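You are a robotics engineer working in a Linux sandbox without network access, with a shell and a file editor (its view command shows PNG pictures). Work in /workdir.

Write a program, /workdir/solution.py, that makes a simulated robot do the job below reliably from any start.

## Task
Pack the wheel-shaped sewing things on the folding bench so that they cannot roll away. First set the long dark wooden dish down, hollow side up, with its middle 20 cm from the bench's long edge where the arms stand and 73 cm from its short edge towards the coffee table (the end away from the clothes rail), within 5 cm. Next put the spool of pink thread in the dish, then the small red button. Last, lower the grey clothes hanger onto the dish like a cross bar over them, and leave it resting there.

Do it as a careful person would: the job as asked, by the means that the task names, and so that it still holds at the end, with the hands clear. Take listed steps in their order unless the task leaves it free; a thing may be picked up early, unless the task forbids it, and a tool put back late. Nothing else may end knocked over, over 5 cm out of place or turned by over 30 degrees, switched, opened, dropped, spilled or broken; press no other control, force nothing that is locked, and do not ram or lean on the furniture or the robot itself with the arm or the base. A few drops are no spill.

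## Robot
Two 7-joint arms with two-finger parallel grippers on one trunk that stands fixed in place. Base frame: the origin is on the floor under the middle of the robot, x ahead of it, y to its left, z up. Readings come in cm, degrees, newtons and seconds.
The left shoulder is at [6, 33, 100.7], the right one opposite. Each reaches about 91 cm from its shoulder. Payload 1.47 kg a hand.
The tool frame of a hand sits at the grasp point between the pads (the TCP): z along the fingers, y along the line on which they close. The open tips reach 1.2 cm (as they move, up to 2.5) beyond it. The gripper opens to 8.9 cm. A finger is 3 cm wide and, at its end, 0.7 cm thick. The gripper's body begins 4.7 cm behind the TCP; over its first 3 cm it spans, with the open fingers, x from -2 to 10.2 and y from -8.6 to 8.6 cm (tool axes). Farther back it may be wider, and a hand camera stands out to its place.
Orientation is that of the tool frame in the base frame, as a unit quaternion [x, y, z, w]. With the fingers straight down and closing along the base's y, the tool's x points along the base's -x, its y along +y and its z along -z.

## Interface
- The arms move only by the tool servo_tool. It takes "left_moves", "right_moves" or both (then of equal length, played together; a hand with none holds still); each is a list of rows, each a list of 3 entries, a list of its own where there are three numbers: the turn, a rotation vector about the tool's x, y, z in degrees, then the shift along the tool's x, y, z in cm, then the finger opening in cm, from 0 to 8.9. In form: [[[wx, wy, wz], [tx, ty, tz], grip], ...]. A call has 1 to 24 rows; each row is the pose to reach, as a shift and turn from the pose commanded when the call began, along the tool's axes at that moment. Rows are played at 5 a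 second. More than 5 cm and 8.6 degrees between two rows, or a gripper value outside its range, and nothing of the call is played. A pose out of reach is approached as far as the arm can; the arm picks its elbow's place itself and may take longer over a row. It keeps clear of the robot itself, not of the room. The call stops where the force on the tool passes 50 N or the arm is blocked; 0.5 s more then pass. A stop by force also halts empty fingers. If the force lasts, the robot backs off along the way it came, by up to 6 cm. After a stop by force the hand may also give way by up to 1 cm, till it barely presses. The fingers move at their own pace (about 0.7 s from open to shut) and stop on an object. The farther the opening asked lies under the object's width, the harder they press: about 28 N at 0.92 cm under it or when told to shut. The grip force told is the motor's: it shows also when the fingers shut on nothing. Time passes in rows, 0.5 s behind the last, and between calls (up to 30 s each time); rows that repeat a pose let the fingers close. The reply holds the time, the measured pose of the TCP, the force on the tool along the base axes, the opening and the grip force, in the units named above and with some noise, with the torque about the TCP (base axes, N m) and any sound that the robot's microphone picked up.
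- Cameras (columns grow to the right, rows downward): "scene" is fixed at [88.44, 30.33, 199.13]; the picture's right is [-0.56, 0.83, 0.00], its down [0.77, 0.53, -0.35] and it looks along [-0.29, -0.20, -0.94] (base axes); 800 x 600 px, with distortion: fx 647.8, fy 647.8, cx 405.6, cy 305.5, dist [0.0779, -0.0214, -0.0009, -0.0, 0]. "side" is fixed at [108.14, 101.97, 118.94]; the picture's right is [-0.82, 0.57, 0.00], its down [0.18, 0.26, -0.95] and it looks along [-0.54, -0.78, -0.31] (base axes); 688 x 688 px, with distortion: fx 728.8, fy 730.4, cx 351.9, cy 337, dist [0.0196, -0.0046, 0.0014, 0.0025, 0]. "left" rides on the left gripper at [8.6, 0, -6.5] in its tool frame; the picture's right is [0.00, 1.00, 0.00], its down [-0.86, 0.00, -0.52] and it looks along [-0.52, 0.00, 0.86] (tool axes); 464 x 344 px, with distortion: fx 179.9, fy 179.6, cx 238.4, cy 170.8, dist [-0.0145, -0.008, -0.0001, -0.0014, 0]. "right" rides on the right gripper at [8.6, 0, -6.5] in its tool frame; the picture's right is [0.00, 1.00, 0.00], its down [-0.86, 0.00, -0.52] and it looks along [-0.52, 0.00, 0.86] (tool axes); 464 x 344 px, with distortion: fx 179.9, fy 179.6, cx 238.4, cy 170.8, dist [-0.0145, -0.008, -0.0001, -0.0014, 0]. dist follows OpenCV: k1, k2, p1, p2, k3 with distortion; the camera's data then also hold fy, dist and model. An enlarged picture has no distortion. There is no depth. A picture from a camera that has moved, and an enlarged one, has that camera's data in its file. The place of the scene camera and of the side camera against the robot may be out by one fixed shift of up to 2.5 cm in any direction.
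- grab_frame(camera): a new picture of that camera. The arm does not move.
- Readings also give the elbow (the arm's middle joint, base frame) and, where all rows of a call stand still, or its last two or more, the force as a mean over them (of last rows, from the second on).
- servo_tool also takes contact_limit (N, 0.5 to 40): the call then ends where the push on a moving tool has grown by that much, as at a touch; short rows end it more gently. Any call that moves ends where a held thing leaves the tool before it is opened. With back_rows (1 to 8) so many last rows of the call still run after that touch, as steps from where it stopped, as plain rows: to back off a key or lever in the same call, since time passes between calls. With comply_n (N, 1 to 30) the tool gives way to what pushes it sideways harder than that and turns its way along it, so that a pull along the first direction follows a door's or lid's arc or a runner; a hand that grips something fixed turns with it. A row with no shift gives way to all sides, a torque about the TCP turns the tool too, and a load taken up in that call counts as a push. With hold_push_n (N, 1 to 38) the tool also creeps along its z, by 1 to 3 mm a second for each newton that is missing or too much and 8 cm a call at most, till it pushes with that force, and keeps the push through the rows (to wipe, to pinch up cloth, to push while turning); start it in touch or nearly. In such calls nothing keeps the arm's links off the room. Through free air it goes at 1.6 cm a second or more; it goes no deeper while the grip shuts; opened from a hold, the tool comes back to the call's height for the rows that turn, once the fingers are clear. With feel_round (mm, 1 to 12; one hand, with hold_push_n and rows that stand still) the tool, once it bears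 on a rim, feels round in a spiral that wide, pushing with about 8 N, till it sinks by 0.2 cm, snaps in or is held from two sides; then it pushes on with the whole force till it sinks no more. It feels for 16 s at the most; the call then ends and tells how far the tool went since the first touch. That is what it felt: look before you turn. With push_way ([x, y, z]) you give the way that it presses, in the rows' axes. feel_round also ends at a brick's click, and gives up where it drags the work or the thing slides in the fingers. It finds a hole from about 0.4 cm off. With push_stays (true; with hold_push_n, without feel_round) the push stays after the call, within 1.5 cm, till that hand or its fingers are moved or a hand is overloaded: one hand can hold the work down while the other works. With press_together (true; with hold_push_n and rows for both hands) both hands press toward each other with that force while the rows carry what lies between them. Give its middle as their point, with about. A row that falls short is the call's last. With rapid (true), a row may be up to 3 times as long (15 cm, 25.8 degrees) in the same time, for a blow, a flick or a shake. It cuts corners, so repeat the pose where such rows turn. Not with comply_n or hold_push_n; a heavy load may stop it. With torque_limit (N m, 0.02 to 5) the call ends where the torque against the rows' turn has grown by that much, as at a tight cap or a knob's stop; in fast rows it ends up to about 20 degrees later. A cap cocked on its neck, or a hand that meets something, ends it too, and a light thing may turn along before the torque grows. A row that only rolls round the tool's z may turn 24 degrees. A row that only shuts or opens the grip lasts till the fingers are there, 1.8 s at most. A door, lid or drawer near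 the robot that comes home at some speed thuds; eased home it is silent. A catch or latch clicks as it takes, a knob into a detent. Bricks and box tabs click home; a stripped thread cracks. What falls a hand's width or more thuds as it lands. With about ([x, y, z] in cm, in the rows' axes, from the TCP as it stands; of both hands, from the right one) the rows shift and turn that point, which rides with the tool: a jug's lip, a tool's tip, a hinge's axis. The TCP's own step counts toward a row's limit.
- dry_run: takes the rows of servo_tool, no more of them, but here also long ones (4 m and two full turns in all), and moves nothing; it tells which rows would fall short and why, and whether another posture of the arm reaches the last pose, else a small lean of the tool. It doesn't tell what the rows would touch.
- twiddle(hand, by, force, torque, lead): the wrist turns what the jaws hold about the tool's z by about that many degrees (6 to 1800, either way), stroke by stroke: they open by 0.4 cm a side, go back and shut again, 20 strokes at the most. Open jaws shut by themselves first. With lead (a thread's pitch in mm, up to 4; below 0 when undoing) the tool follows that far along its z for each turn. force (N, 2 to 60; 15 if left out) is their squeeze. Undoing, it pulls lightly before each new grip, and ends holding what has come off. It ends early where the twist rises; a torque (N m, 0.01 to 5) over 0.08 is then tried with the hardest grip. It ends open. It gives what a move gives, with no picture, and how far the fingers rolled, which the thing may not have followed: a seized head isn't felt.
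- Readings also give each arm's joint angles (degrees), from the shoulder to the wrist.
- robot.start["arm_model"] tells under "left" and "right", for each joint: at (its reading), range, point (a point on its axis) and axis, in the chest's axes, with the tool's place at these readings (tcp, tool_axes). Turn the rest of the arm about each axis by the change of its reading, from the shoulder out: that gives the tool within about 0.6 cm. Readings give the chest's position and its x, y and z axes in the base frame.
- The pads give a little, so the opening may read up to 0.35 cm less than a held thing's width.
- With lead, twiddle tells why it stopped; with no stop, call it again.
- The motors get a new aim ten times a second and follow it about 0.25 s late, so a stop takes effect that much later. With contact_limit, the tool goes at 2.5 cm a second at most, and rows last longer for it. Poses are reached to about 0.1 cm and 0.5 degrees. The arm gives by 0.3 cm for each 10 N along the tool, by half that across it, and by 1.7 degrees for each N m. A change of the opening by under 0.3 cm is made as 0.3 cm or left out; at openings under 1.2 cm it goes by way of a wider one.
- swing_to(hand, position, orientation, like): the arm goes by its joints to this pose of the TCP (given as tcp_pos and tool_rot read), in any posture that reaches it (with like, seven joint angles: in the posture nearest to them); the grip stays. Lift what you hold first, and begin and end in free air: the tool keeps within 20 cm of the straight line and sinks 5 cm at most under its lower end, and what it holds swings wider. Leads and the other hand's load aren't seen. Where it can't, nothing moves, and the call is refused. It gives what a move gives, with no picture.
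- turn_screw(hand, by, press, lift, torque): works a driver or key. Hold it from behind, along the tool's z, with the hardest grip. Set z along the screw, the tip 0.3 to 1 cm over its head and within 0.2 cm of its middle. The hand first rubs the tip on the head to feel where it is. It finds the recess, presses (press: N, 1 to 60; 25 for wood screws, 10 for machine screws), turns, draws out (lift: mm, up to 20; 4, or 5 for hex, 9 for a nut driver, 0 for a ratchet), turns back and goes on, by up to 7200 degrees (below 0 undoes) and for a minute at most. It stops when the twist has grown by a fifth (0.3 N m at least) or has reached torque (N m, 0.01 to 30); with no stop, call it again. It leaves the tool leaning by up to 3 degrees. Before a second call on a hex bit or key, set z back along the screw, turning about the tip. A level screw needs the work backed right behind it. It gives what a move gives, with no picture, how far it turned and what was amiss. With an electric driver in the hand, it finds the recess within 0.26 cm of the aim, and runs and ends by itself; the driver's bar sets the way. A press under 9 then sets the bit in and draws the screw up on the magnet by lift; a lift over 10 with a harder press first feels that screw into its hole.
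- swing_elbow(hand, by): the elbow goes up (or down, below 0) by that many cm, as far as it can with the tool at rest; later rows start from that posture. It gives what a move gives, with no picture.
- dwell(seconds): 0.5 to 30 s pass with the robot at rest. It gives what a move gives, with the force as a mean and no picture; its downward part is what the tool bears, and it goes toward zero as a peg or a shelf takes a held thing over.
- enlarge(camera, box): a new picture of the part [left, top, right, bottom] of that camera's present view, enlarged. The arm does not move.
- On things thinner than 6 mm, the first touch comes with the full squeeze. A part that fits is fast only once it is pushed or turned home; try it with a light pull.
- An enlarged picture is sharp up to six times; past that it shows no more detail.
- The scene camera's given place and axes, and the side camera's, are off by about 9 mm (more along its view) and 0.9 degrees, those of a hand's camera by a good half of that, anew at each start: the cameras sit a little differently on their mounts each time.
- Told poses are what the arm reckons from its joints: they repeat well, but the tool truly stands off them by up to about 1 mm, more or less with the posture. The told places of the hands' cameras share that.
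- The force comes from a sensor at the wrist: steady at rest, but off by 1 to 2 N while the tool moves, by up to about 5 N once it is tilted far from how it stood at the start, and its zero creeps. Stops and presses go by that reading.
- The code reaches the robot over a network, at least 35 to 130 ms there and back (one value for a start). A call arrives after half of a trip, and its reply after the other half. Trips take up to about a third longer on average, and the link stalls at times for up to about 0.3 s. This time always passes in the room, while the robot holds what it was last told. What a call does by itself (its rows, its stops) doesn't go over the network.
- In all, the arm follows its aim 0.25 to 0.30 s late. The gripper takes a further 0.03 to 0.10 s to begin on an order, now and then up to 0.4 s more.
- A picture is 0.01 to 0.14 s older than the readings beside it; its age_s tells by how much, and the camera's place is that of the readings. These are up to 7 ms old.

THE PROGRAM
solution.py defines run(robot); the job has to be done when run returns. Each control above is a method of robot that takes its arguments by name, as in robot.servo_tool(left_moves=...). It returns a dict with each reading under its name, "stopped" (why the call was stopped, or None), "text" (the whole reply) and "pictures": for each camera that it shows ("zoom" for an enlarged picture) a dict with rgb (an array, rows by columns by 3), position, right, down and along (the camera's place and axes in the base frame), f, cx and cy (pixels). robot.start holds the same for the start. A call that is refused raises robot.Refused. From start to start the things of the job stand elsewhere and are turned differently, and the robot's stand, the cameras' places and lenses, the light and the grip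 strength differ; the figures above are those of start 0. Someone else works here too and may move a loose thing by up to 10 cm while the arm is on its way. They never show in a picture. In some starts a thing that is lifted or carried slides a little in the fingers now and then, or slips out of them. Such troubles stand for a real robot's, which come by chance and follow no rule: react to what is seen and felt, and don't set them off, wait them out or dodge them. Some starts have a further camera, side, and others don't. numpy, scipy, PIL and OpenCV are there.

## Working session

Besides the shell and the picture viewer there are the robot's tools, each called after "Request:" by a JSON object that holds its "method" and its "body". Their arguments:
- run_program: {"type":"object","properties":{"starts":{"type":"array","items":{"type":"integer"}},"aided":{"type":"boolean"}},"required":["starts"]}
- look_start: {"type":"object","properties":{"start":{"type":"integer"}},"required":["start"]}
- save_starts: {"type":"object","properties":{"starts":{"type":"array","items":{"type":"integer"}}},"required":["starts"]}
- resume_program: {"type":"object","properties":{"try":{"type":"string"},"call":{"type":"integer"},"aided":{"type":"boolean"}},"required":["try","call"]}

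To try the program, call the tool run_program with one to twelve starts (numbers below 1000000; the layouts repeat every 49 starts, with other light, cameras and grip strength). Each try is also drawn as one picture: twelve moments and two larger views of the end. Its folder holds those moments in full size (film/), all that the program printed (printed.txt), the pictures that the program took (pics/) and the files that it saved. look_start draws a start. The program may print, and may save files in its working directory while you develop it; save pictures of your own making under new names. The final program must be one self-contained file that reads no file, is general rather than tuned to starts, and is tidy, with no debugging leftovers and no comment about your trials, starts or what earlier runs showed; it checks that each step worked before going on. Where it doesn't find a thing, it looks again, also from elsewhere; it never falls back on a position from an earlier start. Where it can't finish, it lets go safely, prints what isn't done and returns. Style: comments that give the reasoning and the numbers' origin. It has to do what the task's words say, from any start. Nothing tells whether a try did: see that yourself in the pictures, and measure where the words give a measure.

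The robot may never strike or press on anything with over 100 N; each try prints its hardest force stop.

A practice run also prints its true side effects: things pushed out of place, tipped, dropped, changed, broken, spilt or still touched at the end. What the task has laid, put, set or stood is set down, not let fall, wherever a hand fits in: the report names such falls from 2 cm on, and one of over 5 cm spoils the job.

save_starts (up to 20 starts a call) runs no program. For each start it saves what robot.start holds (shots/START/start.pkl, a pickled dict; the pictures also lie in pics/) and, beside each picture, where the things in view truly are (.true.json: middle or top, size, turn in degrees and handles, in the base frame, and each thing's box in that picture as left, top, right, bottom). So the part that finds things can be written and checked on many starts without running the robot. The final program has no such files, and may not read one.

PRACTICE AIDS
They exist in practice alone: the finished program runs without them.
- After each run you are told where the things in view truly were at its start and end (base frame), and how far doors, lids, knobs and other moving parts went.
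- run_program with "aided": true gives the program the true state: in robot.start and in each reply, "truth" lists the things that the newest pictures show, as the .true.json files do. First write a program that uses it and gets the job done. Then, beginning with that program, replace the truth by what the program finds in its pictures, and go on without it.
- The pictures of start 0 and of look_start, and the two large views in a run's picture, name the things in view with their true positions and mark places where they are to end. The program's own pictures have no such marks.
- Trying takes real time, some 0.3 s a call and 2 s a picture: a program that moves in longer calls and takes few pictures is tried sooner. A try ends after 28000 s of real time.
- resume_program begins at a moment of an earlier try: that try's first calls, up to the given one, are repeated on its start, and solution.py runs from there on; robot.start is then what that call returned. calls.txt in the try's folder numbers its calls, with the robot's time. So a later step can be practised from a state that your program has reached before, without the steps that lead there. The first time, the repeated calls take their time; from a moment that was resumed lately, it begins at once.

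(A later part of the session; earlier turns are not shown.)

```bash
cd /workdir && cat src/c_things.py
```

```text
# ------------------------------------------------------------------ the things

# A way to hold a thing: the tool's pose in the thing's frame, what speaks against it, the
# thing's width between the pads, and the opening with which to come and to let go.
Grip = namedtuple("Grip", "tool cost width opening")


def grip_from_above(point, yaw, tilt, width, opening, cost, toward_corner=0.0):
    """The fingertips' lowest corner level with `point`, their end's middle right over it.

    A tilted finger reaches lowest at one corner; `toward_corner` brings the point nearer that.
    """
    axes = pointing_down(yaw, tilt)
    over = axes @ [-np.sign(tilt) * toward_corner, 0, tip_reach(width)]
    lowest = axes @ [-np.sign(tilt) * FINGER_HALF_WIDTH, 0, tip_reach(width)]
    return Grip(Pose(point - np.r_[over[:2], lowest[2]], axes), cost, width, opening)


class Thing:
    """Something to be moved: where it was last seen, its shape and the ways to hold it."""

    name, cloud = "", None
    pose, on_dish = None, False
    misses = 0     # goes at taking it that have come to nothing, in a row
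    lying = False  # on its side
    thin = False   # so thin that the fingertips have to feel for what it lies on
    lift = 1.0     # the least height at which it is carried
    margin = 1.5   # kept from other things on the way
    slide = 1.5    # how much lower it can come to hang and still be in the fingers

    def points(self, pose=None):
        return (pose or self.pose)(self.cloud)

    def twins(self, pose):
        """The poses in which it looks just as in this one."""
        return [pose]

    def way_back(self, tool):
        """From the grip to where the hand waits and looks: clear over a standing spool."""
        return 6.0 * UP

    def carried(self, tool):
        """The tool's pose in the thing's frame once it hangs in the fingers."""
        return tool


class Dish(Thing):
    name, cloud, lift, margin = "dish", dish_cloud(), 3.5, 2.0

    def twins(self, pose):
        return [pose, pose @ level((0, 0, 0), 180)]

    def leftward(self, pose):
        """The twin whose x points to the robot's left."""
        return max(self.twins(pose), key=lambda twin: twin.R[1, 0])

    def grips(self):
        """A pinch on the middle of the rim, for the dish is wider than the fingers open.

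        The wall rises at only 25 degrees, so the fingers come in nearly level. At 60 degrees
        from the vertical the knuckles are just clear of the bench; more upright grips are
        for when the wrist would come too near the shoulder.
        """
        grips = []
        for tilt, inset, height, cost in ((60, 5.6, 3.8, 0), (52, 5.4, 3.9, 15), (44, 5.2, 4.0, 30)):
            z = turn(tilt * X) @ -UP
            for way in (1, -1):
                axes = np.c_[way * X, np.cross(z, way * X), z]
                # The camera goes on the side away from the spool and the button, if it can.
                grips.append(Grip(Pose((0, -inset, height), axes), cost + 8 * (way > 0), 0.85, 2.7))
        # Where something has rolled under the rim's middle: 5.5 cm along the rim's arc, whose centre is 39 cm up.
        arcs = [Pose(39 * UP, turn(angle * Y)) @ Pose(-39 * UP) for angle in (9, -9)]
        return grips + [grip._replace(tool=arc @ grip.tool, cost=grip.cost + 35) for grip in grips[:4] for arc in arcs]

    def way_back(self, tool):
        return -5.0 * tool.R[:, 2]

    def carried(self, tool):
        """Its weight turns the wall into line with the pads, 73 degrees from the vertical."""
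        return tool.nudged(np.r_[0, 0, 0, (73 - angle_between(tool.R[:, 2], -UP)) * X])

    def refine(self, views, guess, reaches=(2.0, 1.0, 0.5)):
        return snap(views, guess, DISH_RIM, (2, 2, 0, 0, 0, 6), reaches)

    def find(self, views, bench, dish):
        """From afar the two cameras may disagree by 1 cm, so the fit is left that loose."""
        pose, met = self.refine(views, sweep_for_dish(views, bench), reaches=(2.0, 1.2, 1.2))
        if met > 0.6:
            self.pose = pose
        return met > 0.6

    def look_closer(self, views, bench, dish):
        pose, met = self.refine(views, self.pose)
        if met > 0.6:
            self.pose = pose
        return met > 0.6 or self.find(views, bench, dish)

    def covers(self, point, margin=0.0):
        x, y, _ = self.pose.inverse()(point)
        return abs(x) < DISH_HALF_LENGTH - margin and abs(y) < dish_half_width(x) - margin

    def hides(self, point, view):
        """Whether a camera's line of sight to a point goes through the dish, 1 cm or more inside its rim."""
        x, y, z = self.pose.inverse()(np.linspace(point, view.camera.p, 200)).T
        inside = (abs(x) < DISH_HALF_LENGTH - 1) & (abs(y) < dish_half_width(x) - 1)
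        return np.any(inside & (abs(z - dish_inside(x, y)) < 0.3))

    def floor(self, point):
        return self.pose.p[2] + dish_inside(*self.pose.inverse()(point)[:2])


class Hanger(Thing):
    name, thin, lift, margin = "hanger", True, 5.0, 3.0  # long and light, it may sag at an end
    raised = False  # not flat on the bench
    cloud = np.r_[HANGER_RODS.points + ROD_RADIUS * UP, HANGER_RODS.points - ROD_RADIUS * UP]

    def grips(self):
        """Across a rod: in the bar's middle, or far enough out to stay off the dish's rim.

        The slanted arms are taken only clear of the strap hooks, which lie 10 to 14.5 cm out.
        The fingers close level however the hanger leans, so that both reach down beside the rod.
        """
        outer, inner = HANGER_HALF[5:7]
        places = [(x * X, X, 0.8 * abs(x)) for x in (0, 2, -2, 9, -9, 12, -12, 15, -15, 17, -17)]
        places += [((side * x, np.interp(x, *np.c_[inner, outer][:2]), 0), (outer - inner) * [1, side, 1], 0.8 * x + 4)
                   for x in (8.5, 17) for side in (1, -1)]
        ways = [grip_from_above(-ROD_RADIUS * UP, yaw, tilt, 0.7, 2.6, 1.2 * abs(tilt))
                for yaw in (0, 180) for tilt in range(-20, 21, 5)]
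        grips = []
        for point, along, cost in places:
            across = np.cross(UP @ self.pose.R, along)
            rod = Pose(point, unit(np.array([along, across, np.cross(along, across)])).T)
            grips += [way._replace(tool=rod @ way.tool, cost=way.cost + cost) for way in ways]
        return grips

    def refine(self, views, guess, free, reaches=(2.0, 1.2, 0.7, 0.5)):
        freedom = (2, 2, 2, 10, 10, 6) if free else (2, 2, 0, 0, 0, 6)
        rods = HANGER_RODS._replace(points=HANGER_RODS.points - HANGER_MIDDLE)
        pose, met = snap(views, guess @ Pose(HANGER_MIDDLE), rods, freedom, reaches, rod=True)
        return pose @ Pose(-HANGER_MIDDLE), met

    def find(self, views, bench, dish):
        """Flat on the bench if that explains the pictures, else raised or aslant."""
        pose, met = self.refine(views, sweep_for_hanger(views, bench, bench.height + ROD_RADIUS), free=False)
        self.raised = False
        if met < 0.7:
            for height in (2.7, 5.2):  # leaning on the dish, lying on it
                higher, better = self.refine(views, sweep_for_hanger(views, bench, bench.height + height), free=True)
                if better > met + 0.1 * (not self.raised) and higher(HANGER_MIDDLE)[2] > bench.height + 0.7:
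                    pose, met, self.raised = higher, better, True
        if met > 0.45:
            self.pose, self.on_dish = pose, self.raised and any(dish.covers(point) for point in self.points(pose))
        return met > 0.45

    def look_closer(self, views, bench, dish):
        pose, met = self.refine(views, self.pose, free=self.raised, reaches=(1.2, 0.7, 0.5))
        if met > 0.55:
            self.pose = pose
        return met > 0.55


class Wheel(Thing):
    """Spool or button: told by its colour, and placed by drawing it over the pictures."""

    colour, discs, can_lie = "", [], False
    enough = 0.0    # the least sum of matches over the views that counts as a find
    hidden = False  # out of sight, and taken to be under the dish

    @property
    def cloud(self):
        return np.concatenate([radius * CIRCLE[::2] + z * UP for radius, low, high, _ in self.discs
                               for z in np.linspace(low, high, 2 + int(high - low))])

    def resting(self, point, ground, lying, yaw=0.0):
        """Its pose over a point, on a ground of that height."""
        radius, _, top, _ = self.discs[-1]
        axes = turn(yaw * UP) @ turn(90 * lying * Y)
        return Pose(np.r_[point[:2], ground + (radius if lying else top)], axes)

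    def twins(self, pose):
        yaws = (0, 180) if self.lying else range(0, 360, 15)
        return [pose.nudged(np.r_[0, 0, 0, yaw * UP]) for yaw in yaws]

    def find(self, views, bench, dish):
        """Try each patch of its colour: on the bench or in the dish, standing or lying."""
        best, tried = (self.enough, None, None, None), []
        for view in views:
            for pixel in blobs(view, self.colour):
                for on_dish in (False, True):
                    point = view.hit(pixel, bench.height + self.discs[-1][2] + 2.5 * on_dish)
                    if bench.margin(point) < -1 or (on_dish and not dish.covers(point, -1)):
                        continue
                    if not any(was == on_dish and np.linalg.norm(point - at) < 1.5 for at, was in tried):
                        tried.append((point, on_dish))
                        ground = dish.floor if on_dish else lambda _: bench.height
                        seeing = [other for other in views if on_dish or not dish.hides(point, other)]
                        for score, pose, lying in self.fits(seeing, point, ground):
                            if score > best[0] and (dish.covers(pose.p) if on_dish else bench.margin(pose.p) > -1):
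                                best = (score, pose, lying, on_dish)
        if best[1]:
            _, self.pose, self.lying, self.on_dish = best
            self.hidden = False
        return best[1] is not None

    def may_be_hidden(self, bench, dish):
        """Only the dish, or what is in it, can hide it. So it is counted as under the dish's left end,
        till the dish has been emptied and moved by its whole length."""
        if not self.hidden:
            self.hidden, self.on_dish, self.lying = True, False, self.can_lie
            self.pose = self.resting(dish.leftward(dish.pose)(15 * X), bench.height, self.lying)
        return dish.covers(self.pose.p, -5)

    def fits(self, views, point, ground):
        patches = [Patch(view, point, self.colour) for view in views]
        for lying, yaw in [(False, 0)] + [(True, yaw) for yaw in (0, 45, 90, 135) if self.can_lie]:
            def posed(x):
                at = point + np.r_[x[:2], 0]
                return self.resting(at, ground(at), lying, yaw + x[2:].sum())

            x, score = climb(lambda x: sum(patch.match(posed(x), self.discs) for patch in patches),
                             np.array([0.6, 0.6, 20.0][:2 + lying]))
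            yield score, posed(x), lying

    def look_closer(self, views, bench, dish):
        """One picture cannot tell heights apart, so the thing is taken to be on the same ground."""
        ground = dish.floor if self.on_dish else lambda _: bench.height
        # From straight above the spool shows no pink, so its old place is tried as well.
        points = [self.pose.p] + [views[-1].hit(pixel, self.pose.p[2]) for pixel in blobs(views[-1], self.colour)]
        fits = [fit for point in points if np.linalg.norm(point - self.pose.p) < 15
                for fit in self.fits(views[-1:], point, ground)]
        score, pose, lying = max(fits, key=lambda fit: fit[0], default=(0, None, None))
        if score > 0.4:
            self.pose, self.lying = pose, lying
        return score > 0.4


class Spool(Wheel):
    name, colour, discs, can_lie, slide, margin = "spool", "pink", SPOOL_DISCS, True, 3.5, 1.8
    enough = 1.1  # two views' worth, for in one view the button beside a glare looks much like it

    def grips(self):
        """Low on its sides when it stands; by its two ends, or across, when it lies."""
        tilts = range(-35, 36, 5)
        if not self.lying:
            return [grip_from_above(-1.35 * UP, 0, tilt, 2.8, 4.6, 0.5 * abs(tilt)) for tilt in tilts]
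        upright = Pose(R=turn(-90 * Y))
        # Across, the pads may fit between the flanges and close on the thinner core.
        grips = [grip_from_above(-0.9 * UP, yaw, tilt, width, opening, cost + 0.5 * abs(tilt))
                 for yaw, width, opening, cost in ((90, 4.3, 6.1, 0), (0, 2.1, 4.4, 8)) for tilt in tilts]
        return [grip._replace(tool=upright @ grip.tool) for grip in grips]


class Button(Wheel):
    name, colour, discs, thin, lift = "button", "red", BUTTON_DISCS, True, 0.8
    enough = 0.4  # one view's worth, for glare or the spool may blank it in the others

    def grips(self):
        """By its edge. A tilted fingertip meets less of that edge, so tilt weighs heavily."""
        return [grip_from_above(-0.2 * UP, 0, tilt, 2.2, 3.7, 3.0 * abs(tilt), min(1.1, 0.075 * abs(tilt)))
                for tilt in range(-30, 31, 5)]
```

```bash
cd /workdir && cat src/d_hand.py
```

```text
# ------------------------------------------------------------------ the arms

class Link:
    """The robot's controls, with the newest readings kept."""

    def __init__(self, robot):
        self.robot, self.readings = robot, robot.start

    def call(self, control, **arguments):
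        try:
            reply = getattr(self.robot, control)(**arguments)
        except self.robot.Refused as refusal:
            raise Setback(f"{control} was refused: {refusal}") from refusal
        if "left_tcp_pos" in reply:
            self.readings = reply
        return reply


class Hand:
    """One arm with its gripper and camera."""

    def __init__(self, link, side):
        self.link, self.side, self.sign = link, side, 1 if side == "left" else -1
        self.opening, self.load = FULL_OPEN, None
        self.mount = self.wood = None
        self.postures = {}
        start = link.readings
        self.model = model = start["arm_model"][side]
        self.chest = Pose(start["chest position"], np.array(start["chest axes"]).T)
        _, shoulder, _, elbow, wrist, _, _ = np.array(model["point"])
        self.shoulder = self.chest(shoulder)
        self.arm_length = np.linalg.norm(elbow - shoulder) + np.linalg.norm(wrist - elbow)
        to_tcp = np.array(model["tool_axes"]) @ (model["tcp"] - wrist)
        self.wrist_behind, self.wrist_aside = to_tcp[2], np.hypot(*to_tcp[:2])
        self.first_view = View(start["pictures"][side], self.pose, self.width)

    def reading(self, name):
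        return self.link.readings[f"{self.side}_{name}"]

    @property
    def pose(self):
        return Pose(self.reading("tcp_pos"), Rotation.from_quat(self.reading("tool_rot")).as_matrix())

    @property
    def width(self):
        return self.reading("grip_width")

    @property
    def holding(self):
        """Empty fingers reach the opening asked; a held thing keeps them wider."""
        return self.load is not None and self.width > self.opening + 0.25

    def look(self):
        view = View(self.link.call("grab_frame", camera=self.side)["pictures"][self.side], self.pose, self.width)
        return view.develop(self.mount, self.wood) if self.mount else view

    def posture(self, tool):
        """With the elbow up: how far the wrist is from the shoulder, and the last joint's roll."""
        x, z = tool.R[:, 0], tool.R[:, 2]
        flange = tool.p - self.wrist_behind * z - self.shoulder
        outward = unit(flange * [1, 1, 0]) + 0.7 * UP
        outward = unit(outward - (outward @ z) * z)
        roll = np.degrees(np.arctan2(np.cross(x, outward) @ z, x @ outward))
        return np.linalg.norm(flange - self.wrist_aside * outward), roll

    def strain(self, tool):
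        """Nothing for an easy pose, more near the arm's limits, infinite beyond them."""
        stretch, roll = self.posture(tool)
        slack = min(self.arm_length - stretch, stretch - 19)  # folded tighter, the arm meets itself
        # The last joint turns to 175 degrees; the rest is kept for the elbow's own swing.
        if slack < 1 or abs(roll) > 130:
            return np.inf
        cost = 4 * max(0, 3 - slack) + 0.06 * abs(roll)
        if angle_between(tool.R[:, 2], -UP) > 40:
            # With the fingers nearly in line with the forearm, the wrist's two rolls run far from that estimate.
            fifth, _, last = abs(self.elbow_up(tool)[4:])
            cost += 0.3 * max(0, fifth - 50) + 1.5 * max(0, last - 120)
        return cost

    def can_turn(self, start, end):
        """Near half a turn, of the tool or of the last joint, the short way may lead through that joint's stop."""
        return max(start.apart(end)[1], abs(self.posture(end)[1] - self.posture(start)[1])) < 150

    def within_reach(self, tool):
        """The same pose, or one nearer to or farther from the shoulder that the arm has room for."""
        outward = unit((tool.p - self.shoulder) * [1, 1, 0])
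        for _ in range(30):
            stretch = self.posture(tool)[0]
            if 25 < stretch < self.arm_length - 2.5:
                break
            tool = tool.shifted(outward if stretch < 40 else -outward)
        return tool

    def tool_at(self, angles):
        """Where the arm model puts the tool at these joint angles."""
        pose = self.chest
        for angle, at, point, axis in zip(angles, *(np.array(self.model[key]) for key in ("at", "point", "axis"))):
            pose = pose @ Pose(point, turn((angle - at) * axis)) @ Pose(-point)
        return pose @ Pose(self.model["tcp"], np.array(self.model["tool_axes"]).T)

    def elbow_up(self, tool):
        """Joint angles for a pose with the elbow up, which keeps them far from their stops.

        A rough guess is refined on the arm model; the third joint, which swings the elbow out, is held near 0.
        """
        key = tuple(np.r_[tool.p, 50 * tool.R.ravel()].round())
        if key in self.postures:
            return self.postures[key]
        azimuth = heading(tool.p - self.wrist_behind * tool.R[:, 2] - self.shoulder)
        guess = np.array([-self.sign * azimuth, 30, 0, 100, 0, 60 - 1.7 * angle_between(tool.R[:, 2], -UP),
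                          self.sign * self.posture(tool)[1]])
        low, high = np.array(self.model["range"]).T

        def misses(angles):
            at = self.tool_at(angles)
            twist = rotation_vector(at.R @ tool.R.T)
            return np.r_[at.p - tool.p, 0.3 * twist, 0.003 * (angles - guess), 0.02 * angles[2]]

        angles = least_squares(misses, np.clip(guess, low + 1, high - 1), bounds=(low, high), max_nfev=40).x
        return self.postures.setdefault(key, angles)

    def swing(self, tool):
        distance, angle = self.pose.apart(tool)
        if distance < 0.5 and angle < 2:
            return
        try:
            self.link.call("swing_to", hand=self.side, position=tool.p.tolist(), like=self.elbow_up(tool).tolist(),
                           orientation=Rotation.from_matrix(tool.R).as_quat().tolist())
        except Setback:
            self.follow([self.pose.toward(tool, 0.25)])  # so that the next go has another posture to start from
            raise
        self.check_arrival(tool)

    def check_arrival(self, tool):
        distance, angle = self.pose.apart(tool)
        if self.load and not self.holding:
            raise Setback("the thing has left the fingers")
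        if distance > 1.0 or angle > 4:
            raise Setback(f"the {self.side} hand did not get there ({self.link.readings['stopped'] or 'fell short'})")

    def play(self, poses, **options):
        """Run through poses; gives why the run was stopped, if it was."""
        for first in range(0, len(poses), 24):
            steps = [self.pose.inverse() @ pose for pose in poses[first:first + 24]]
            rows = [[rotation_vector(step.R).tolist(), step.p.tolist(), self.opening] for step in steps]
            stopped = self.link.call("servo_tool", **{f"{self.side}_moves": rows}, **options)["stopped"]
            if stopped:
                return stopped
            self.check_arrival(poses[first:first + 24][-1])
        return None

    def follow(self, waypoints, pace=3.0):
        """Go through waypoints at up to `pace` cm, or twice as many degrees, a row; start and stop softly."""
        waypoints = [self.pose] + waypoints
        lengths = [max(distance, angle / 2, 1e-6)
                   for distance, angle in map(Pose.apart, waypoints, waypoints[1:])]
        passed = np.r_[0, np.cumsum(lengths)]
        rows = int(passed[-1] / pace) + 4
        speeds = np.minimum(np.minimum(np.arange(1, rows + 1), np.arange(rows, 0, -1)), 4)
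        legs = np.interp(np.cumsum(speeds) / speeds.sum() * passed[-1], passed, np.arange(len(waypoints)))
        whole = np.minimum(legs.astype(int), len(lengths) - 1)
        self.play([waypoints[i].toward(waypoints[i + 1], leg - i) for i, leg in zip(whole, legs)])
        self.check_arrival(waypoints[-1])

    def feel(self, tool, force=2.0, pace=0.3):
        """Go there slowly and stop at a touch; gives the way that was left."""
        here = self.pose
        rows = int(here.apart(tool)[0] / pace) + 1
        self.play([here.toward(tool, (i + 1) / rows) for i in range(rows)], contact_limit=force)
        return self.pose.apart(tool)[0]

    def fingers(self, opening):
        self.opening = float(np.clip(opening, 0, FULL_OPEN))
        self.link.call("servo_tool", **{f"{self.side}_moves": [[[0, 0, 0], [0, 0, 0], self.opening]] * 2})
```

```bash
cd /workdir && cat src/e_job.py | head -330
```

```text
# ------------------------------------------------------------------ the job

# One move: the hand, its grip, the thing's pose where it is taken and where it is left, and
# whether that is on the dish.
Plan = namedtuple("Plan", "cost hand grip source target on_dish")

# Places along the dish, from its middle toward its left end. The spool stands on the
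# flattest spot and the button a finger's room from it; the hanger's bar lies beyond the
# button, so that its 13 cm triangle spans both and its weight bears between bar and hook.
SPOOL_AT, BUTTON_AT, BAR_AT = 0.0, -5.2, -8.5

# The TCP's height over the bench for swings: the dish's 9.3 cm, the fingertips' 2.5 cm,
# the 5 cm that a swing may sink, and a margin.
SWING_HEIGHT = 20.0

# Seven moves do the job where all is in each other's way; the rest is for setbacks.
ROUNDS = 24


class Job:
    def __init__(self, robot):
        self.link = Link(robot)
        self.left, self.right = self.hands = Hand(self.link, "left"), Hand(self.link, "right")
        self.dish, self.spool, self.button, self.hanger = self.things = Dish(), Spool(), Button(), Hanger()
        self.wheels = self.spool, self.button
        self.bench = self.goal = self.hanger_place = None
        self.failed = []      # tool poses at which a move came to nothing
        self.to_park = set()  # what proved out of reach beside the dish and has not been moved since

    def other(self, one):
        """The other hand, or the other of spool and button."""
        first, second = self.hands if one in self.hands else self.wheels
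        return second if one is first else first

    # ---- looking

    def lookout(self, hand, y, x=60.0, z=120.0, tilt=22.0):
        """A camera place over the bench. At this tilt the fingers hide only the floor before it."""
        axes = pointing_down(0, tilt)
        camera = (hand.first_view.tool.inverse() @ hand.first_view.told).p
        return hand.within_reach(Pose(np.array([x, y, z]) - axes @ camera, axes))

    def home(self, hand):
        """Wide open before its own shoulder, out of the other arm's way."""
        if hand.width < FULL_OPEN - 0.2:
            hand.fingers(FULL_OPEN)
        hand.swing(self.lookout(hand, hand.shoulder[1] + 5 * hand.sign))

    def look_from(self, hand, *place):
        hand.swing(self.lookout(hand, *place))
        view = hand.look()
        self.home(hand)
        return view

    def overview(self):
        """Three pictures from above: from each side and from the middle."""
        for hand in self.hands:
            self.home(hand)
        return [self.left.look(), self.right.look(), self.look_from(self.right, 0.0)]

    def more_views(self, views):
        """The views, and then ever more: from farther out, from low before the bench, from the ends."""
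        yield views
        for place in ((12.0, 72.0, 112.0, 15.0), (15.0, 42.0, 106.0, 55.0), (58.0, 55.0, 115.0, 25.0)):
            views += [self.look_from(hand, hand.sign * place[0], *place[1:]) for hand in self.hands]
            yield views

    def survey(self):
        """Set up the cameras, then measure the bench by eye and its height by touch."""
        views = self.overview()
        for hand, own in ((self.left, views[:1]), (self.right, views[1:])):
            own = own + [hand.first_view]
            hand.wood = wood_colour(own)
            hand.mount = camera_mount(own, hand.wood)
            for view in own:
                view.develop(hand.mount, hand.wood)
        for _ in self.more_views(views):
            self.bench = Bench(views, bench_height(views + [hand.first_view for hand in self.hands]))
            if self.bench.plain:
                break
        else:
            raise DeadEnd("the bench's edges are nowhere plain to see")
        self.find_all(views)
        self.hanger_place = self.hanger.pose
        self.bench = Bench(views, self.touch_bench())
        self.goal = self.bench.frame @ level((FROM_LONG_EDGE, FROM_SHORT_EDGE, 0), 90)

    def touch_bench(self):
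        obstacles = np.concatenate([thing.points() for thing in self.things])
        boxes = hand_boxes(3.0)
        for point in self.bare_spots(np.array([self.bench.frame.p[0] + 10, -10, 0])):
            for hand in self.hands:
                tool = Pose(point + tip_reach(3.0) * UP, pointing_down(heading(point - hand.shoulder), 0))
                if hand.strain(tool) < 5 and min(hand_gap(tool.shifted(z * UP), boxes, obstacles) for z in (0, 5)) > 4:
                    hand.swing(self.aloft(hand, tool))
                    hand.opening = 3.0
                    hand.follow([tool.shifted(5 * UP)])
                    hand.feel(tool.shifted(-4 * UP), force=3.0)
                    height = hand.pose.p[2] - tip_reach(hand.width)
                    self.withdraw(hand, 6 * UP)
                    if abs(height - self.bench.height) > 3.5:
                        raise Setback("touch and pictures disagree on the bench's height")
                    return height
        raise Setback("there is no bare spot to touch the bench")

    def views_for(self, thing, views):
        """The thread is near the button in colour, so the spool is blanked out while that is sought."""
        return [view.without([self.spool.points()]) for view in views] if thing is self.button else views

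    def find_all(self, views):
        more = self.more_views(views)
        next(more)
        for thing in self.things:
            while not thing.find(self.views_for(thing, views), self.bench, self.dish):
                if next(more, None):
                    continue
                if isinstance(thing, Wheel) and thing.may_be_hidden(self.bench, self.dish):
                    break
                raise DeadEnd(f"the {thing.name} is nowhere to be seen")
        self.bench.note_bare_wood(views)

    def bare_spots(self, near):
        """Bare places with room for the fingers, the nearest first; those by an edge come later."""
        points = CHART.points(self.bench.height)[::4, ::4][self.bench.room[::4, ::4] > 4.0]
        cost = np.linalg.norm((points - near)[:, :2], axis=1) + 2 * np.maximum(0, 9 - self.bench.margin(points))
        return points[np.argsort(cost)]

    # ---- planning a move

    def aloft(self, hand, tool):
        return hand.within_reach(Pose(np.r_[tool.p[:2], max(tool.p[2], self.bench.height + SWING_HEIGHT)], tool.R))

    def surroundings(self, thing, on_dish=False, poses=None):
        """The other things' points: those to keep off altogether, and those it rests on.

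        `poses` puts some of them where they are going to be, or leaves them out with None.
        """
        staying = (other for other in self.things if other is not thing and not (thing is self.dish and other.on_dish))
        poses = {other: other.pose for other in staying} | (poses or {})
        clouds = {other: other.points(pose) for other, pose in poses.items() if pose}
        under = clouds.pop(self.dish) if on_dish else np.empty((0, 3))
        return np.concatenate([np.empty((0, 3)), *clouds.values()]), under

    def pose_cost(self, hand, thing, grip, pose, surroundings):
        """What speaks against holding the thing at a pose, coming from above; infinite if it can't be."""
        tool = pose @ grip.tool
        waiting = tool.shifted(thing.way_back(tool))
        cost = max(hand.strain(tool), hand.strain(waiting))
        if cost == np.inf:
            return cost
        boxes = hand_boxes(grip.opening)
        if tool(corners(boxes[-1]))[:, 2].min() < self.bench.height + 2.5:  # the camera, over cloth
            return np.inf
        loose, under = (points[np.linalg.norm(points - tool.p, axis=1) < 20] for points in surroundings)
        aloft = self.aloft(hand, waiting)
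        path = [tool, tool.shifted((waiting.p - tool.p) / 2), waiting, waiting.shifted((aloft.p - waiting.p) / 3)]
        gap = min(min(hand_gap(at, boxes, loose) for at in path), hand_gap(tool, boxes[2:], under))
        if gap < 0.3:
            return np.inf
        tried = sum(np.all(np.less(tool.apart(failed), (2, 25))) for failed in self.failed)
        return cost + 10 * max(0, 2.5 - gap) + 80 * max(0, 0.9 - gap) + 20 * tried

    def grip_cost(self, thing, grip, pose):
        """A fingertip that comes down on laundry would pinch that up too."""
        tip = (pose @ grip.tool)(tip_reach(grip.width) * UP)
        on_laundry = thing.thin and self.bench.is_covered(tip) and not self.dish.covers(tip, -2)
        return grip.cost + 60 * on_laundry

    def plan(self, thing, targets=None, on_dish=False, source=None, poses=None):
        """The easiest way to take a thing and leave it in one of the (cost, pose) targets, or None."""
        at_source = self.surroundings(thing, thing.on_dish and not source, poses)
        at_target = self.surroundings(thing, on_dish, poses)
        best = Plan(np.inf, None, None, None, None, on_dish)
        for grip in sorted(thing.grips(), key=lambda grip: grip.cost):
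            for hand in self.hands:
                if grip.cost >= best.cost:
                    break
                takes = [(self.pose_cost(hand, thing, grip, pose, at_source), pose)
                         for pose in thing.twins(source or thing.pose)]
                cost, taken = min(takes, key=lambda entry: entry[0])
                cost += self.grip_cost(thing, grip, taken)
                if targets is None and cost < best.cost:
                    best = Plan(cost, hand, grip, taken, None, on_dish)
                for extra, target in targets or []:
                    if cost + extra < best.cost and hand.can_turn(taken @ grip.tool, target @ grip.tool):
                        total = cost + extra + 0.05 * taken.apart(target)[1]
                        total += self.pose_cost(hand, thing, grip, target, at_target)
                        if total < best.cost:
                            best = Plan(total, hand, grip, taken, target, on_dish)
        return best if best.hand else None

    def bench_plan(self, thing, pose, poses=None):
        return self.plan(thing, [(0, twin) for twin in thing.twins(pose)], poses=poses)

    def packing_plan(self, thing, source=None, poses=None):
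        """Into or onto the dish, with the dish where it is or where `poses` has it."""
        dish = (poses or {}).get(self.dish, self.dish.pose)
        return self.plan(thing, self.places_in_dish(thing, dish), True, source, poses)

    def places_in_dish(self, thing, dish):
        """Poses for a thing in or on the dish, each with what speaks against it."""
        dish = self.dish.leftward(dish)
        at = {wheel: dish.inverse()(wheel.pose.p)[0] for wheel in self.wheels}
        if thing is self.hanger:
            # Crosswise, its bar on both rims and its hook on the rising floor, which leaves it level.
            way = 1 if at[self.spool] > at[self.button] - 1.5 else -1
            bar = np.clip(at[self.spool] - way * SPOOL_AT, -2.5, 2.5) + way * BAR_AT
            return [(0, dish @ level((bar, 0, dish_inside(bar, 7.0) + ROD_RADIUS), -90 * way))]
        along, other = SPOOL_AT if thing is self.spool else BUTTON_AT, self.other(thing)
        if other.on_dish:
            along = at[other] + (BUTTON_AT - SPOOL_AT - 0.8 * self.spool.lying) * (1 if at[other] > -2 else -1)
        rest = dish @ thing.resting(along * X, dish_inside(along, 1.0), thing.lying)
        places = [(0, twin) for twin in thing.twins(rest)]
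        if thing is self.button:
            # It may be put down aslant, a little higher, where the arm needs that to reach.
            places += [(0.7 * tilt, twin.shifted(0.015 * tilt * UP) @ Pose(R=turn(-tilt * Y)))
                       for tilt in (10, 20, 30) for _, twin in places]
        return places

    def route(self, thing, grip, stops, poses=None):
        """Tool poses that take a thing from stop to stop, and by how much to lift each.

        The lifts are as low as what lies in between allows, so that a slip is a short fall.
        """
        obstacles, held = self.surroundings(thing, poses=poses)[0], thing.carried(grip.tool)
        tree, boxes, load = cKDTree(obstacles), hand_boxes(grip.width), held.inverse()(thing.cloud)
        stops = [stop @ held for stop in stops]
        tools = stops[:1]
        for start, end in zip(stops, stops[1:]):
            distance, angle = start.apart(end)
            count = int(max(distance / 1.5, angle / 4)) + 1
            tools += [start.toward(end, (i + 1) / count) for i in range(count)]

        def blocked(tool):
            near = tree.query(tool(load), distance_upper_bound=thing.margin)[0].min() < np.inf
            return near or hand_gap(tool, boxes, obstacles[tree.query_ball_point(tool.p, 20)]) < 1.5

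        def least_lift(tool):
            from_above = np.arange(14, thing.lift, -0.5)  # the dish's high ends and the hanger's margin
            return next((lift + 0.5 for lift in from_above if blocked(tool.shifted(lift * UP))), thing.lift)

        lifts, steps = np.array([least_lift(tool) for tool in tools]), np.arange(len(tools))
        steps_apart = np.maximum(abs(steps - steps[:, None]) - 1, 0)
        return tools, (lifts - steps_apart).max(1)  # rise ahead of time, by 1 cm a step

    def lowest_route(self, thing, start, plan):
        """Straight, or for spool and button over the middle of a rim, if that is lower and within reach."""
        hand, start = plan.hand, Pose(np.r_[start.p[:2], plan.source.p[2]], start.R)
        ways = [[start, plan.target]]
        if isinstance(thing, Wheel) and plan.on_dish:
            for side in (10, -10):
                beside = plan.target.p + side * self.dish.pose.R[:, 1]
                ways.append([start, Pose(np.r_[beside[:2], start.p[2]], plan.target.R), plan.target])

        def cost(route):
            too_far = max(hand.posture(tool)[0] for tool in route) - (hand.arm_length - 1)
            return max(too_far, 0), max(tool.p[2] for tool in route) + 0.1 * len(route)

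        routes = (self.route(thing, hand.load, stops) for stops in ways)
        return min(([tool.shifted(lift * UP) for tool, lift in zip(*route)] for route in routes), key=cost)

    def way_out(self, hanger):
        """Poses that draw the hanger from under the dish, out past the nearer end; none if it is free.

        It may have fallen round that end like a ring, so each step keeps off the wall above and below.
        """
        wall, (along, across, _) = self.dish.points() - DISH_WALL / 2 * UP, self.dish.pose.R.T

        def caught(pose):
            offsets = wall - self.hanger.points(pose)[:, None]
            aside = np.linalg.norm(offsets[..., :2], axis=-1)
            return self.hanger.points(pose)[((aside < 2) & (offsets[..., 2] > 1 + aside)).any(1)]

        def merit(pose):
            gap = cKDTree(wall).query(self.hanger.points(pose))[0].min()
            return min(gap, 1.2) - 0.01 * len(caught(pose)) - 0.1 * pose.p[2]

        way = []
        while len(under := caught(hanger)) and len(way) < 30:
            outward = np.sign(np.mean((under - self.dish.pose.p) @ along)) * along
            steps = (outward + y * across + z * UP for y in (-0.5, 0, 0.5) for z in (0.05, 0.3, 0.6))
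            way.append(hanger := max(map(hanger.shifted, steps), key=merit))
        return way

    # ---- clearing the way

    def clear_of_dish(self, points, dish):
        """The least distance, seen from above, from points to the dish at a pose."""
        return cKDTree(self.dish.points(dish)[:, :2]).query(np.atleast_2d(points)[:, :2])[0].min()

    def dish_plan(self, stuck, poses=None):
        """To its place; or, to free stuck wheels, leftward along the bare strip of the bench."""
        places = [self.goal]
        if stuck:
            places = (self.goal @ Pose((along, 2, 0)) for along in range(15, 55, 5))
            places = (pose for pose in places if self.clear_of_dish([wheel.pose.p for wheel in stuck], pose) > 7)
        return next(filter(None, (self.bench_plan(self.dish, pose, poses) for pose in places)), None)

    def in_the_way(self, wheel, pose, stuck=(), slack=12.0):
        """Whether spool or button, at this pose, is hard to pack or hinders the dish's next move.

        A wheel is left where it is with some `slack`, but is put only where none is needed.
        """
        other = self.other(wheel)
        stays, room = self.dish_placed() and not stuck, 4.0 - slack / 10
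        then = {self.dish: self.dish.pose if stays else self.goal, other: None}
        if self.clear_of_dish(pose.p, then[self.dish]) < room:
            return True
        take = self.plan(wheel, source=pose, poses=then)
        if not take or take.cost > 15 + 2 * slack or not self.packing_plan(wheel, pose, then):
            return True
        free = None if stays else self.dish_plan(stuck, {other: None, wheel: None})
        if not free:
            return False
        now = {other: None, wheel: pose}
        plan = self.bench_plan(self.dish, free.target, now)
        return (not plan or plan.cost > free.cost + 1 + slack or self.clear_of_dish(pose.p, free.target) < room
                or self.route(self.dish, plan.grip, [plan.source, plan.target], now)[1].max() > 4 + slack / 12)

    def is_stuck(self, wheel):
        """Whether it lies so near the dish that the fingers cannot get at it."""
        if wheel.hidden or wheel.on_dish or self.clear_of_dish(wheel.pose.p, self.dish.pose) > 8:
            return wheel.hidden
        other = self.other(wheel)
        now, freed = self.plan(wheel, poses={other: None}), self.plan(wheel, poses={other: None, self.dish: None})
        # A dish that is at its place is not moved again just to spare a tight grip.
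        return freed is not None and (not now or now.cost > freed.cost + 45 * (1 + self.dish_placed()))

    def parking_plan(self, thing, stuck=()):
        """For a wheel or the hanger, to a place on the bench where it is out of the way; or None."""
```

```bash
cd /workdir && cat src/e_job.py | tail -n +331
```

```text
        if not self.plan(thing):
            return None
        if thing is self.hanger:
            # Where it lay at first, or nearer the robot, where the arm has more reach to spare.
            places = (self.hanger_place.shifted(-nearer * self.bench.frame.R[:, 0]) for nearer in (0, 2, 4))
            places = (pose for pose in places if pose.apart(thing.pose)[0] > 1.5 and self.packing_plan(thing, pose))
        else:
            others = cKDTree(self.surroundings(thing)[0][:, :2])
            places = (thing.resting(point, self.bench.height, thing.lying, heading(self.goal.R[:, 0]))
                      for point in self.bare_spots(thing.pose.p)[:400] if others.query(point[:2])[0] > 4.5)
            places = (pose for pose in places if not self.in_the_way(thing, pose, stuck, slack=0))
        return next(filter(None, (self.bench_plan(thing, pose) for pose in places)), None)

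    # ---- moving things

    def withdraw(self, hand, by):
        hand.follow([hand.pose.shifted(by)], pace=1.5)
        hand.follow([self.aloft(hand, hand.pose)])

    def transfer(self, thing, plan):
        try:
            thing.misses += 1
            plan = self.approach(thing, plan)
            self.take(thing, plan)
            thing.misses = 0
            self.to_park.discard(thing)
            self.put(thing, plan)
        except Setback:
            self.failed.append(plan.source @ plan.grip.tool)
            if plan.hand.holding:
                self.put(thing, plan._replace(target=plan.source, on_dish=False))
            raise

    def approach(self, thing, plan):
        """Go to wait just before the thing, and see that it lies where the plan has it."""
        hand, other = plan.hand, self.other(plan.hand)
        self.home(other)
        if thing is self.dish:
            hand.swing(self.lookout(hand, thing.pose.p[1], thing.pose.p[0] - 1, self.bench.height + 33, 25))
            plan = self.check(thing, plan, [hand.look()])
        tool = plan.source @ plan.grip.tool
        waiting = tool.shifted(thing.way_back(tool))
        hand.swing(self.aloft(hand, waiting))
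        hand.opening = plan.grip.opening
        hand.follow([waiting], pace=2.0)
        if thing is self.dish:
            # From this low the dish's rim is dark on dark, so the other hand looks from above.
            self.check(thing, plan, [self.look_from(other, thing.pose.p[1] + 32 * other.sign)])
            return plan
        # A raised hanger has no known height, which takes a second view.
        views = [hand.look()] + ([other.look()] if thing is self.hanger and thing.raised else [])
        return self.check(thing, plan, views)

    def check(self, thing, plan, views):
        """The plan for where the thing shows now; a setback unless that is near where it was."""
        lying = thing.lying
        if not thing.look_closer(self.views_for(thing, views), self.bench, self.dish):
            raise Setback(f"the {thing.name} is no longer where it was")
        if isinstance(thing, Wheel) and not thing.lying:
            source = Pose(thing.pose.p, plan.source.R)
        else:
            source = min(thing.twins(thing.pose), key=lambda twin: twin.apart(plan.source)[1])
        moved, angle = (source @ plan.grip.tool).apart(plan.source @ plan.grip.tool)
        if moved > 2 or angle > (25 if lying else 10) or lying != thing.lying:
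            raise Setback(f"the {thing.name} has been moved")
        return plan._replace(source=source)

    def take(self, thing, plan):
        hand, grip = plan.hand, plan.grip
        tool = plan.source @ grip.tool
        hand.follow([tool.shifted(thing.way_back(tool))], pace=1.0)
        try:
            if thing.thin:
                # Down until the fingertips touch what it lies on, then just off that again.
                if hand.feel(tool.shifted(-1.0 * UP), force=2.5) > 2.0:
                    raise Setback(f"the fingers met something over the {thing.name}")
                hand.follow([hand.pose.shifted(0.05 * UP)])
            elif hand.feel(tool) > 0.8:
                raise Setback(f"the fingers met something beside the {thing.name}")
            hand.fingers(grip.width - 1.0)  # 0.92 cm under its width gives the full squeeze
            if not -0.45 < hand.width - grip.width < 0.8:
                raise Setback(f"the fingers did not close on the {thing.name}")
        except Setback:
            hand.fingers(grip.opening)
            self.withdraw(hand, thing.way_back(tool))
            raise
        hand.load = grip._replace(tool=plan.source.inverse() @ hand.pose, width=hand.width)

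    def put(self, thing, plan):
        hand, target = plan.hand, plan.target
        start = hand.pose @ hand.load.tool.inverse()
        if thing is self.hanger and (way := self.way_out(start)):
            hand.follow([pose @ hand.load.tool for pose in way], pace=0.7)
            start = way[-1]
        route = self.lowest_route(thing, start, plan)
        hand.follow(route[:1], pace=1.0)
        hand.follow(route[1:], pace=2.0)
        if plan.on_dish:
            target = self.aim(thing, hand, target)
        tool = target @ hand.load.tool
        above = Pose(np.r_[tool.p[:2], max(hand.pose.p[2], tool.p[2] + thing.lift)], tool.R)
        hand.follow([above], pace=1.0)
        if thing is self.dish:
            early = hand.feel(tool, force=12.0)  # enough to rock it down onto both ends of its skids
        else:
            early = hand.feel(tool.shifted(-1.5 * UP), force=1.5, pace=0.2) - 1.5
        if early > thing.slide:
            hand.follow([above], pace=1.0)
            raise Setback(f"the {thing.name} met something on the way down")
        opening, hand.load = hand.load.opening, None
        hand.fingers(opening - 0.5 * thing.thin)
        self.withdraw(hand, thing.way_back(hand.pose))

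    def aim(self, thing, hand, target):
        """Over the dish, see where exactly it is and how the hanger sits in the fingers."""
        views, before = [hand.look(), self.other(hand).look()], self.dish.pose
        dish, met = self.dish.refine(views, before)
        if met < 0.4 or dish.apart(before)[0] > 2.5:
            raise Setback("the dish is no longer where it was")
        if thing is self.hanger:
            held, met = thing.refine(views, hand.pose @ hand.load.tool.inverse(), free=True)
            if met > 0.45:
                hand.load = hand.load._replace(tool=held.inverse() @ hand.pose)
        return dish @ before.inverse() @ target

    def let_go(self):
        """Set down whatever is still held, right below, and raise both hands.

        Each hand has two goes, for a thing that is just leaving the fingers stops a move.
        """
        for hand in 2 * self.hands if self.bench else []:
            try:
                if hand.holding:
                    opening, hand.load = hand.load.opening, None
                    hand.feel(Pose(np.r_[hand.pose.p[:2], self.bench.height + 2], hand.pose.R), force=5.0)
                    hand.fingers(opening)
                hand.load = None
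                if hand.pose.p[2] < self.bench.height + SWING_HEIGHT - 1:
                    fingers = hand.pose.R[:, 2]
                    self.withdraw(hand, -5 * fingers if angle_between(fingers, -UP) > 40 else 5 * UP)
            except Setback as setback:
                print(f"While letting go: {setback}.")

    # ---- deciding

    def dish_placed(self):
        """While it is empty, half the tolerance is asked; later all but the cameras' error."""
        limit = TOLERANCE - 0.8 if self.spool.on_dish else TOLERANCE / 2
        return np.linalg.norm((self.dish.pose.p - self.goal.p)[:2]) < limit

    def hanger_rests(self):
        """Across the dish and clear of the bench, with spool and button under its span."""
        pose = self.hanger.pose
        under = pose.inverse()([self.spool.pose.p, self.button.pose.p])
        return (self.hanger.on_dish and self.dish.covers(pose(HANGER_MIDDLE), 2)
                and abs(pose.R[:, 0] @ self.dish.pose.R[:, 0]) < 0.5
                and self.hanger.points()[:, 2].min() > self.bench.height + 1.5
                and np.all((under[:, 1] > -1) & (under[:, 1] < 15)))

    def still_to_place(self):
        """The things that are not where the task wants them, in the task's order."""
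        if not self.goal:
            return list(self.things)
        placed = self.dish_placed(), self.spool.on_dish, self.button.on_dish, self.hanger_rests()
        return [thing for thing, is_placed in zip(self.things, placed) if not is_placed]

    def next_move(self):
        """The thing to move next, and how."""
        stuck = [wheel for wheel in self.wheels if self.is_stuck(wheel)]
        free = [wheel for wheel in self.wheels if wheel not in stuck and not wheel.on_dish]
        self.to_park.update(stuck if self.dish_placed() else [])
        # Any other stuck wheel comes free as the dish goes to its place.
        stuck = [wheel for wheel in stuck
                 if wheel in self.to_park or not wheel.hidden and self.in_the_way(wheel, wheel.pose)]
        thing = self.dish if stuck else self.still_to_place()[0]
        # What is on the dish before its turn comes off again, the spool before the button to give the
        # fingers room. If the hollow keeps them from closing on a wheel, that stays in as the lesser evil.
        for later in self.hanger, self.spool, self.button:
            if later.on_dish and self.things.index(later) > self.things.index(thing):
                plan = self.parking_plan(later, stuck)
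                if later is self.hanger or plan and later.misses < 3:
                    return later, plan
        if thing is not self.dish:
            return thing, self.packing_plan(thing) or self.parking_plan(thing)
        for wheel in free:
            if wheel in self.to_park or self.in_the_way(wheel, wheel.pose, stuck):
                if plan := self.parking_plan(wheel, stuck):
                    return wheel, plan
        return thing, self.dish_plan(stuck)

    def work(self):
        for _ in range(ROUNDS):
            try:
                if not self.goal:
                    self.survey()
                self.find_all(self.overview())
                if not self.still_to_place():
                    return
                thing, plan = self.next_move()
                if not plan:
                    raise DeadEnd(f"there is no way to move the {thing.name}")
                self.transfer(thing, plan)
            except Setback as setback:
                print(f"Looking again: {setback}.")
                self.let_go()
        raise DeadEnd("there were too many setbacks")


def run(robot):
    job = Job(robot)
    try:
        job.work()
        print("Done: the dish is at its place with spool and button in it and the hanger across.")
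    except DeadEnd as reason:
        job.let_go()
        print(f"Stopped, for {reason}. Not in place:", ", ".join(thing.name for thing in job.still_to_place()))
```

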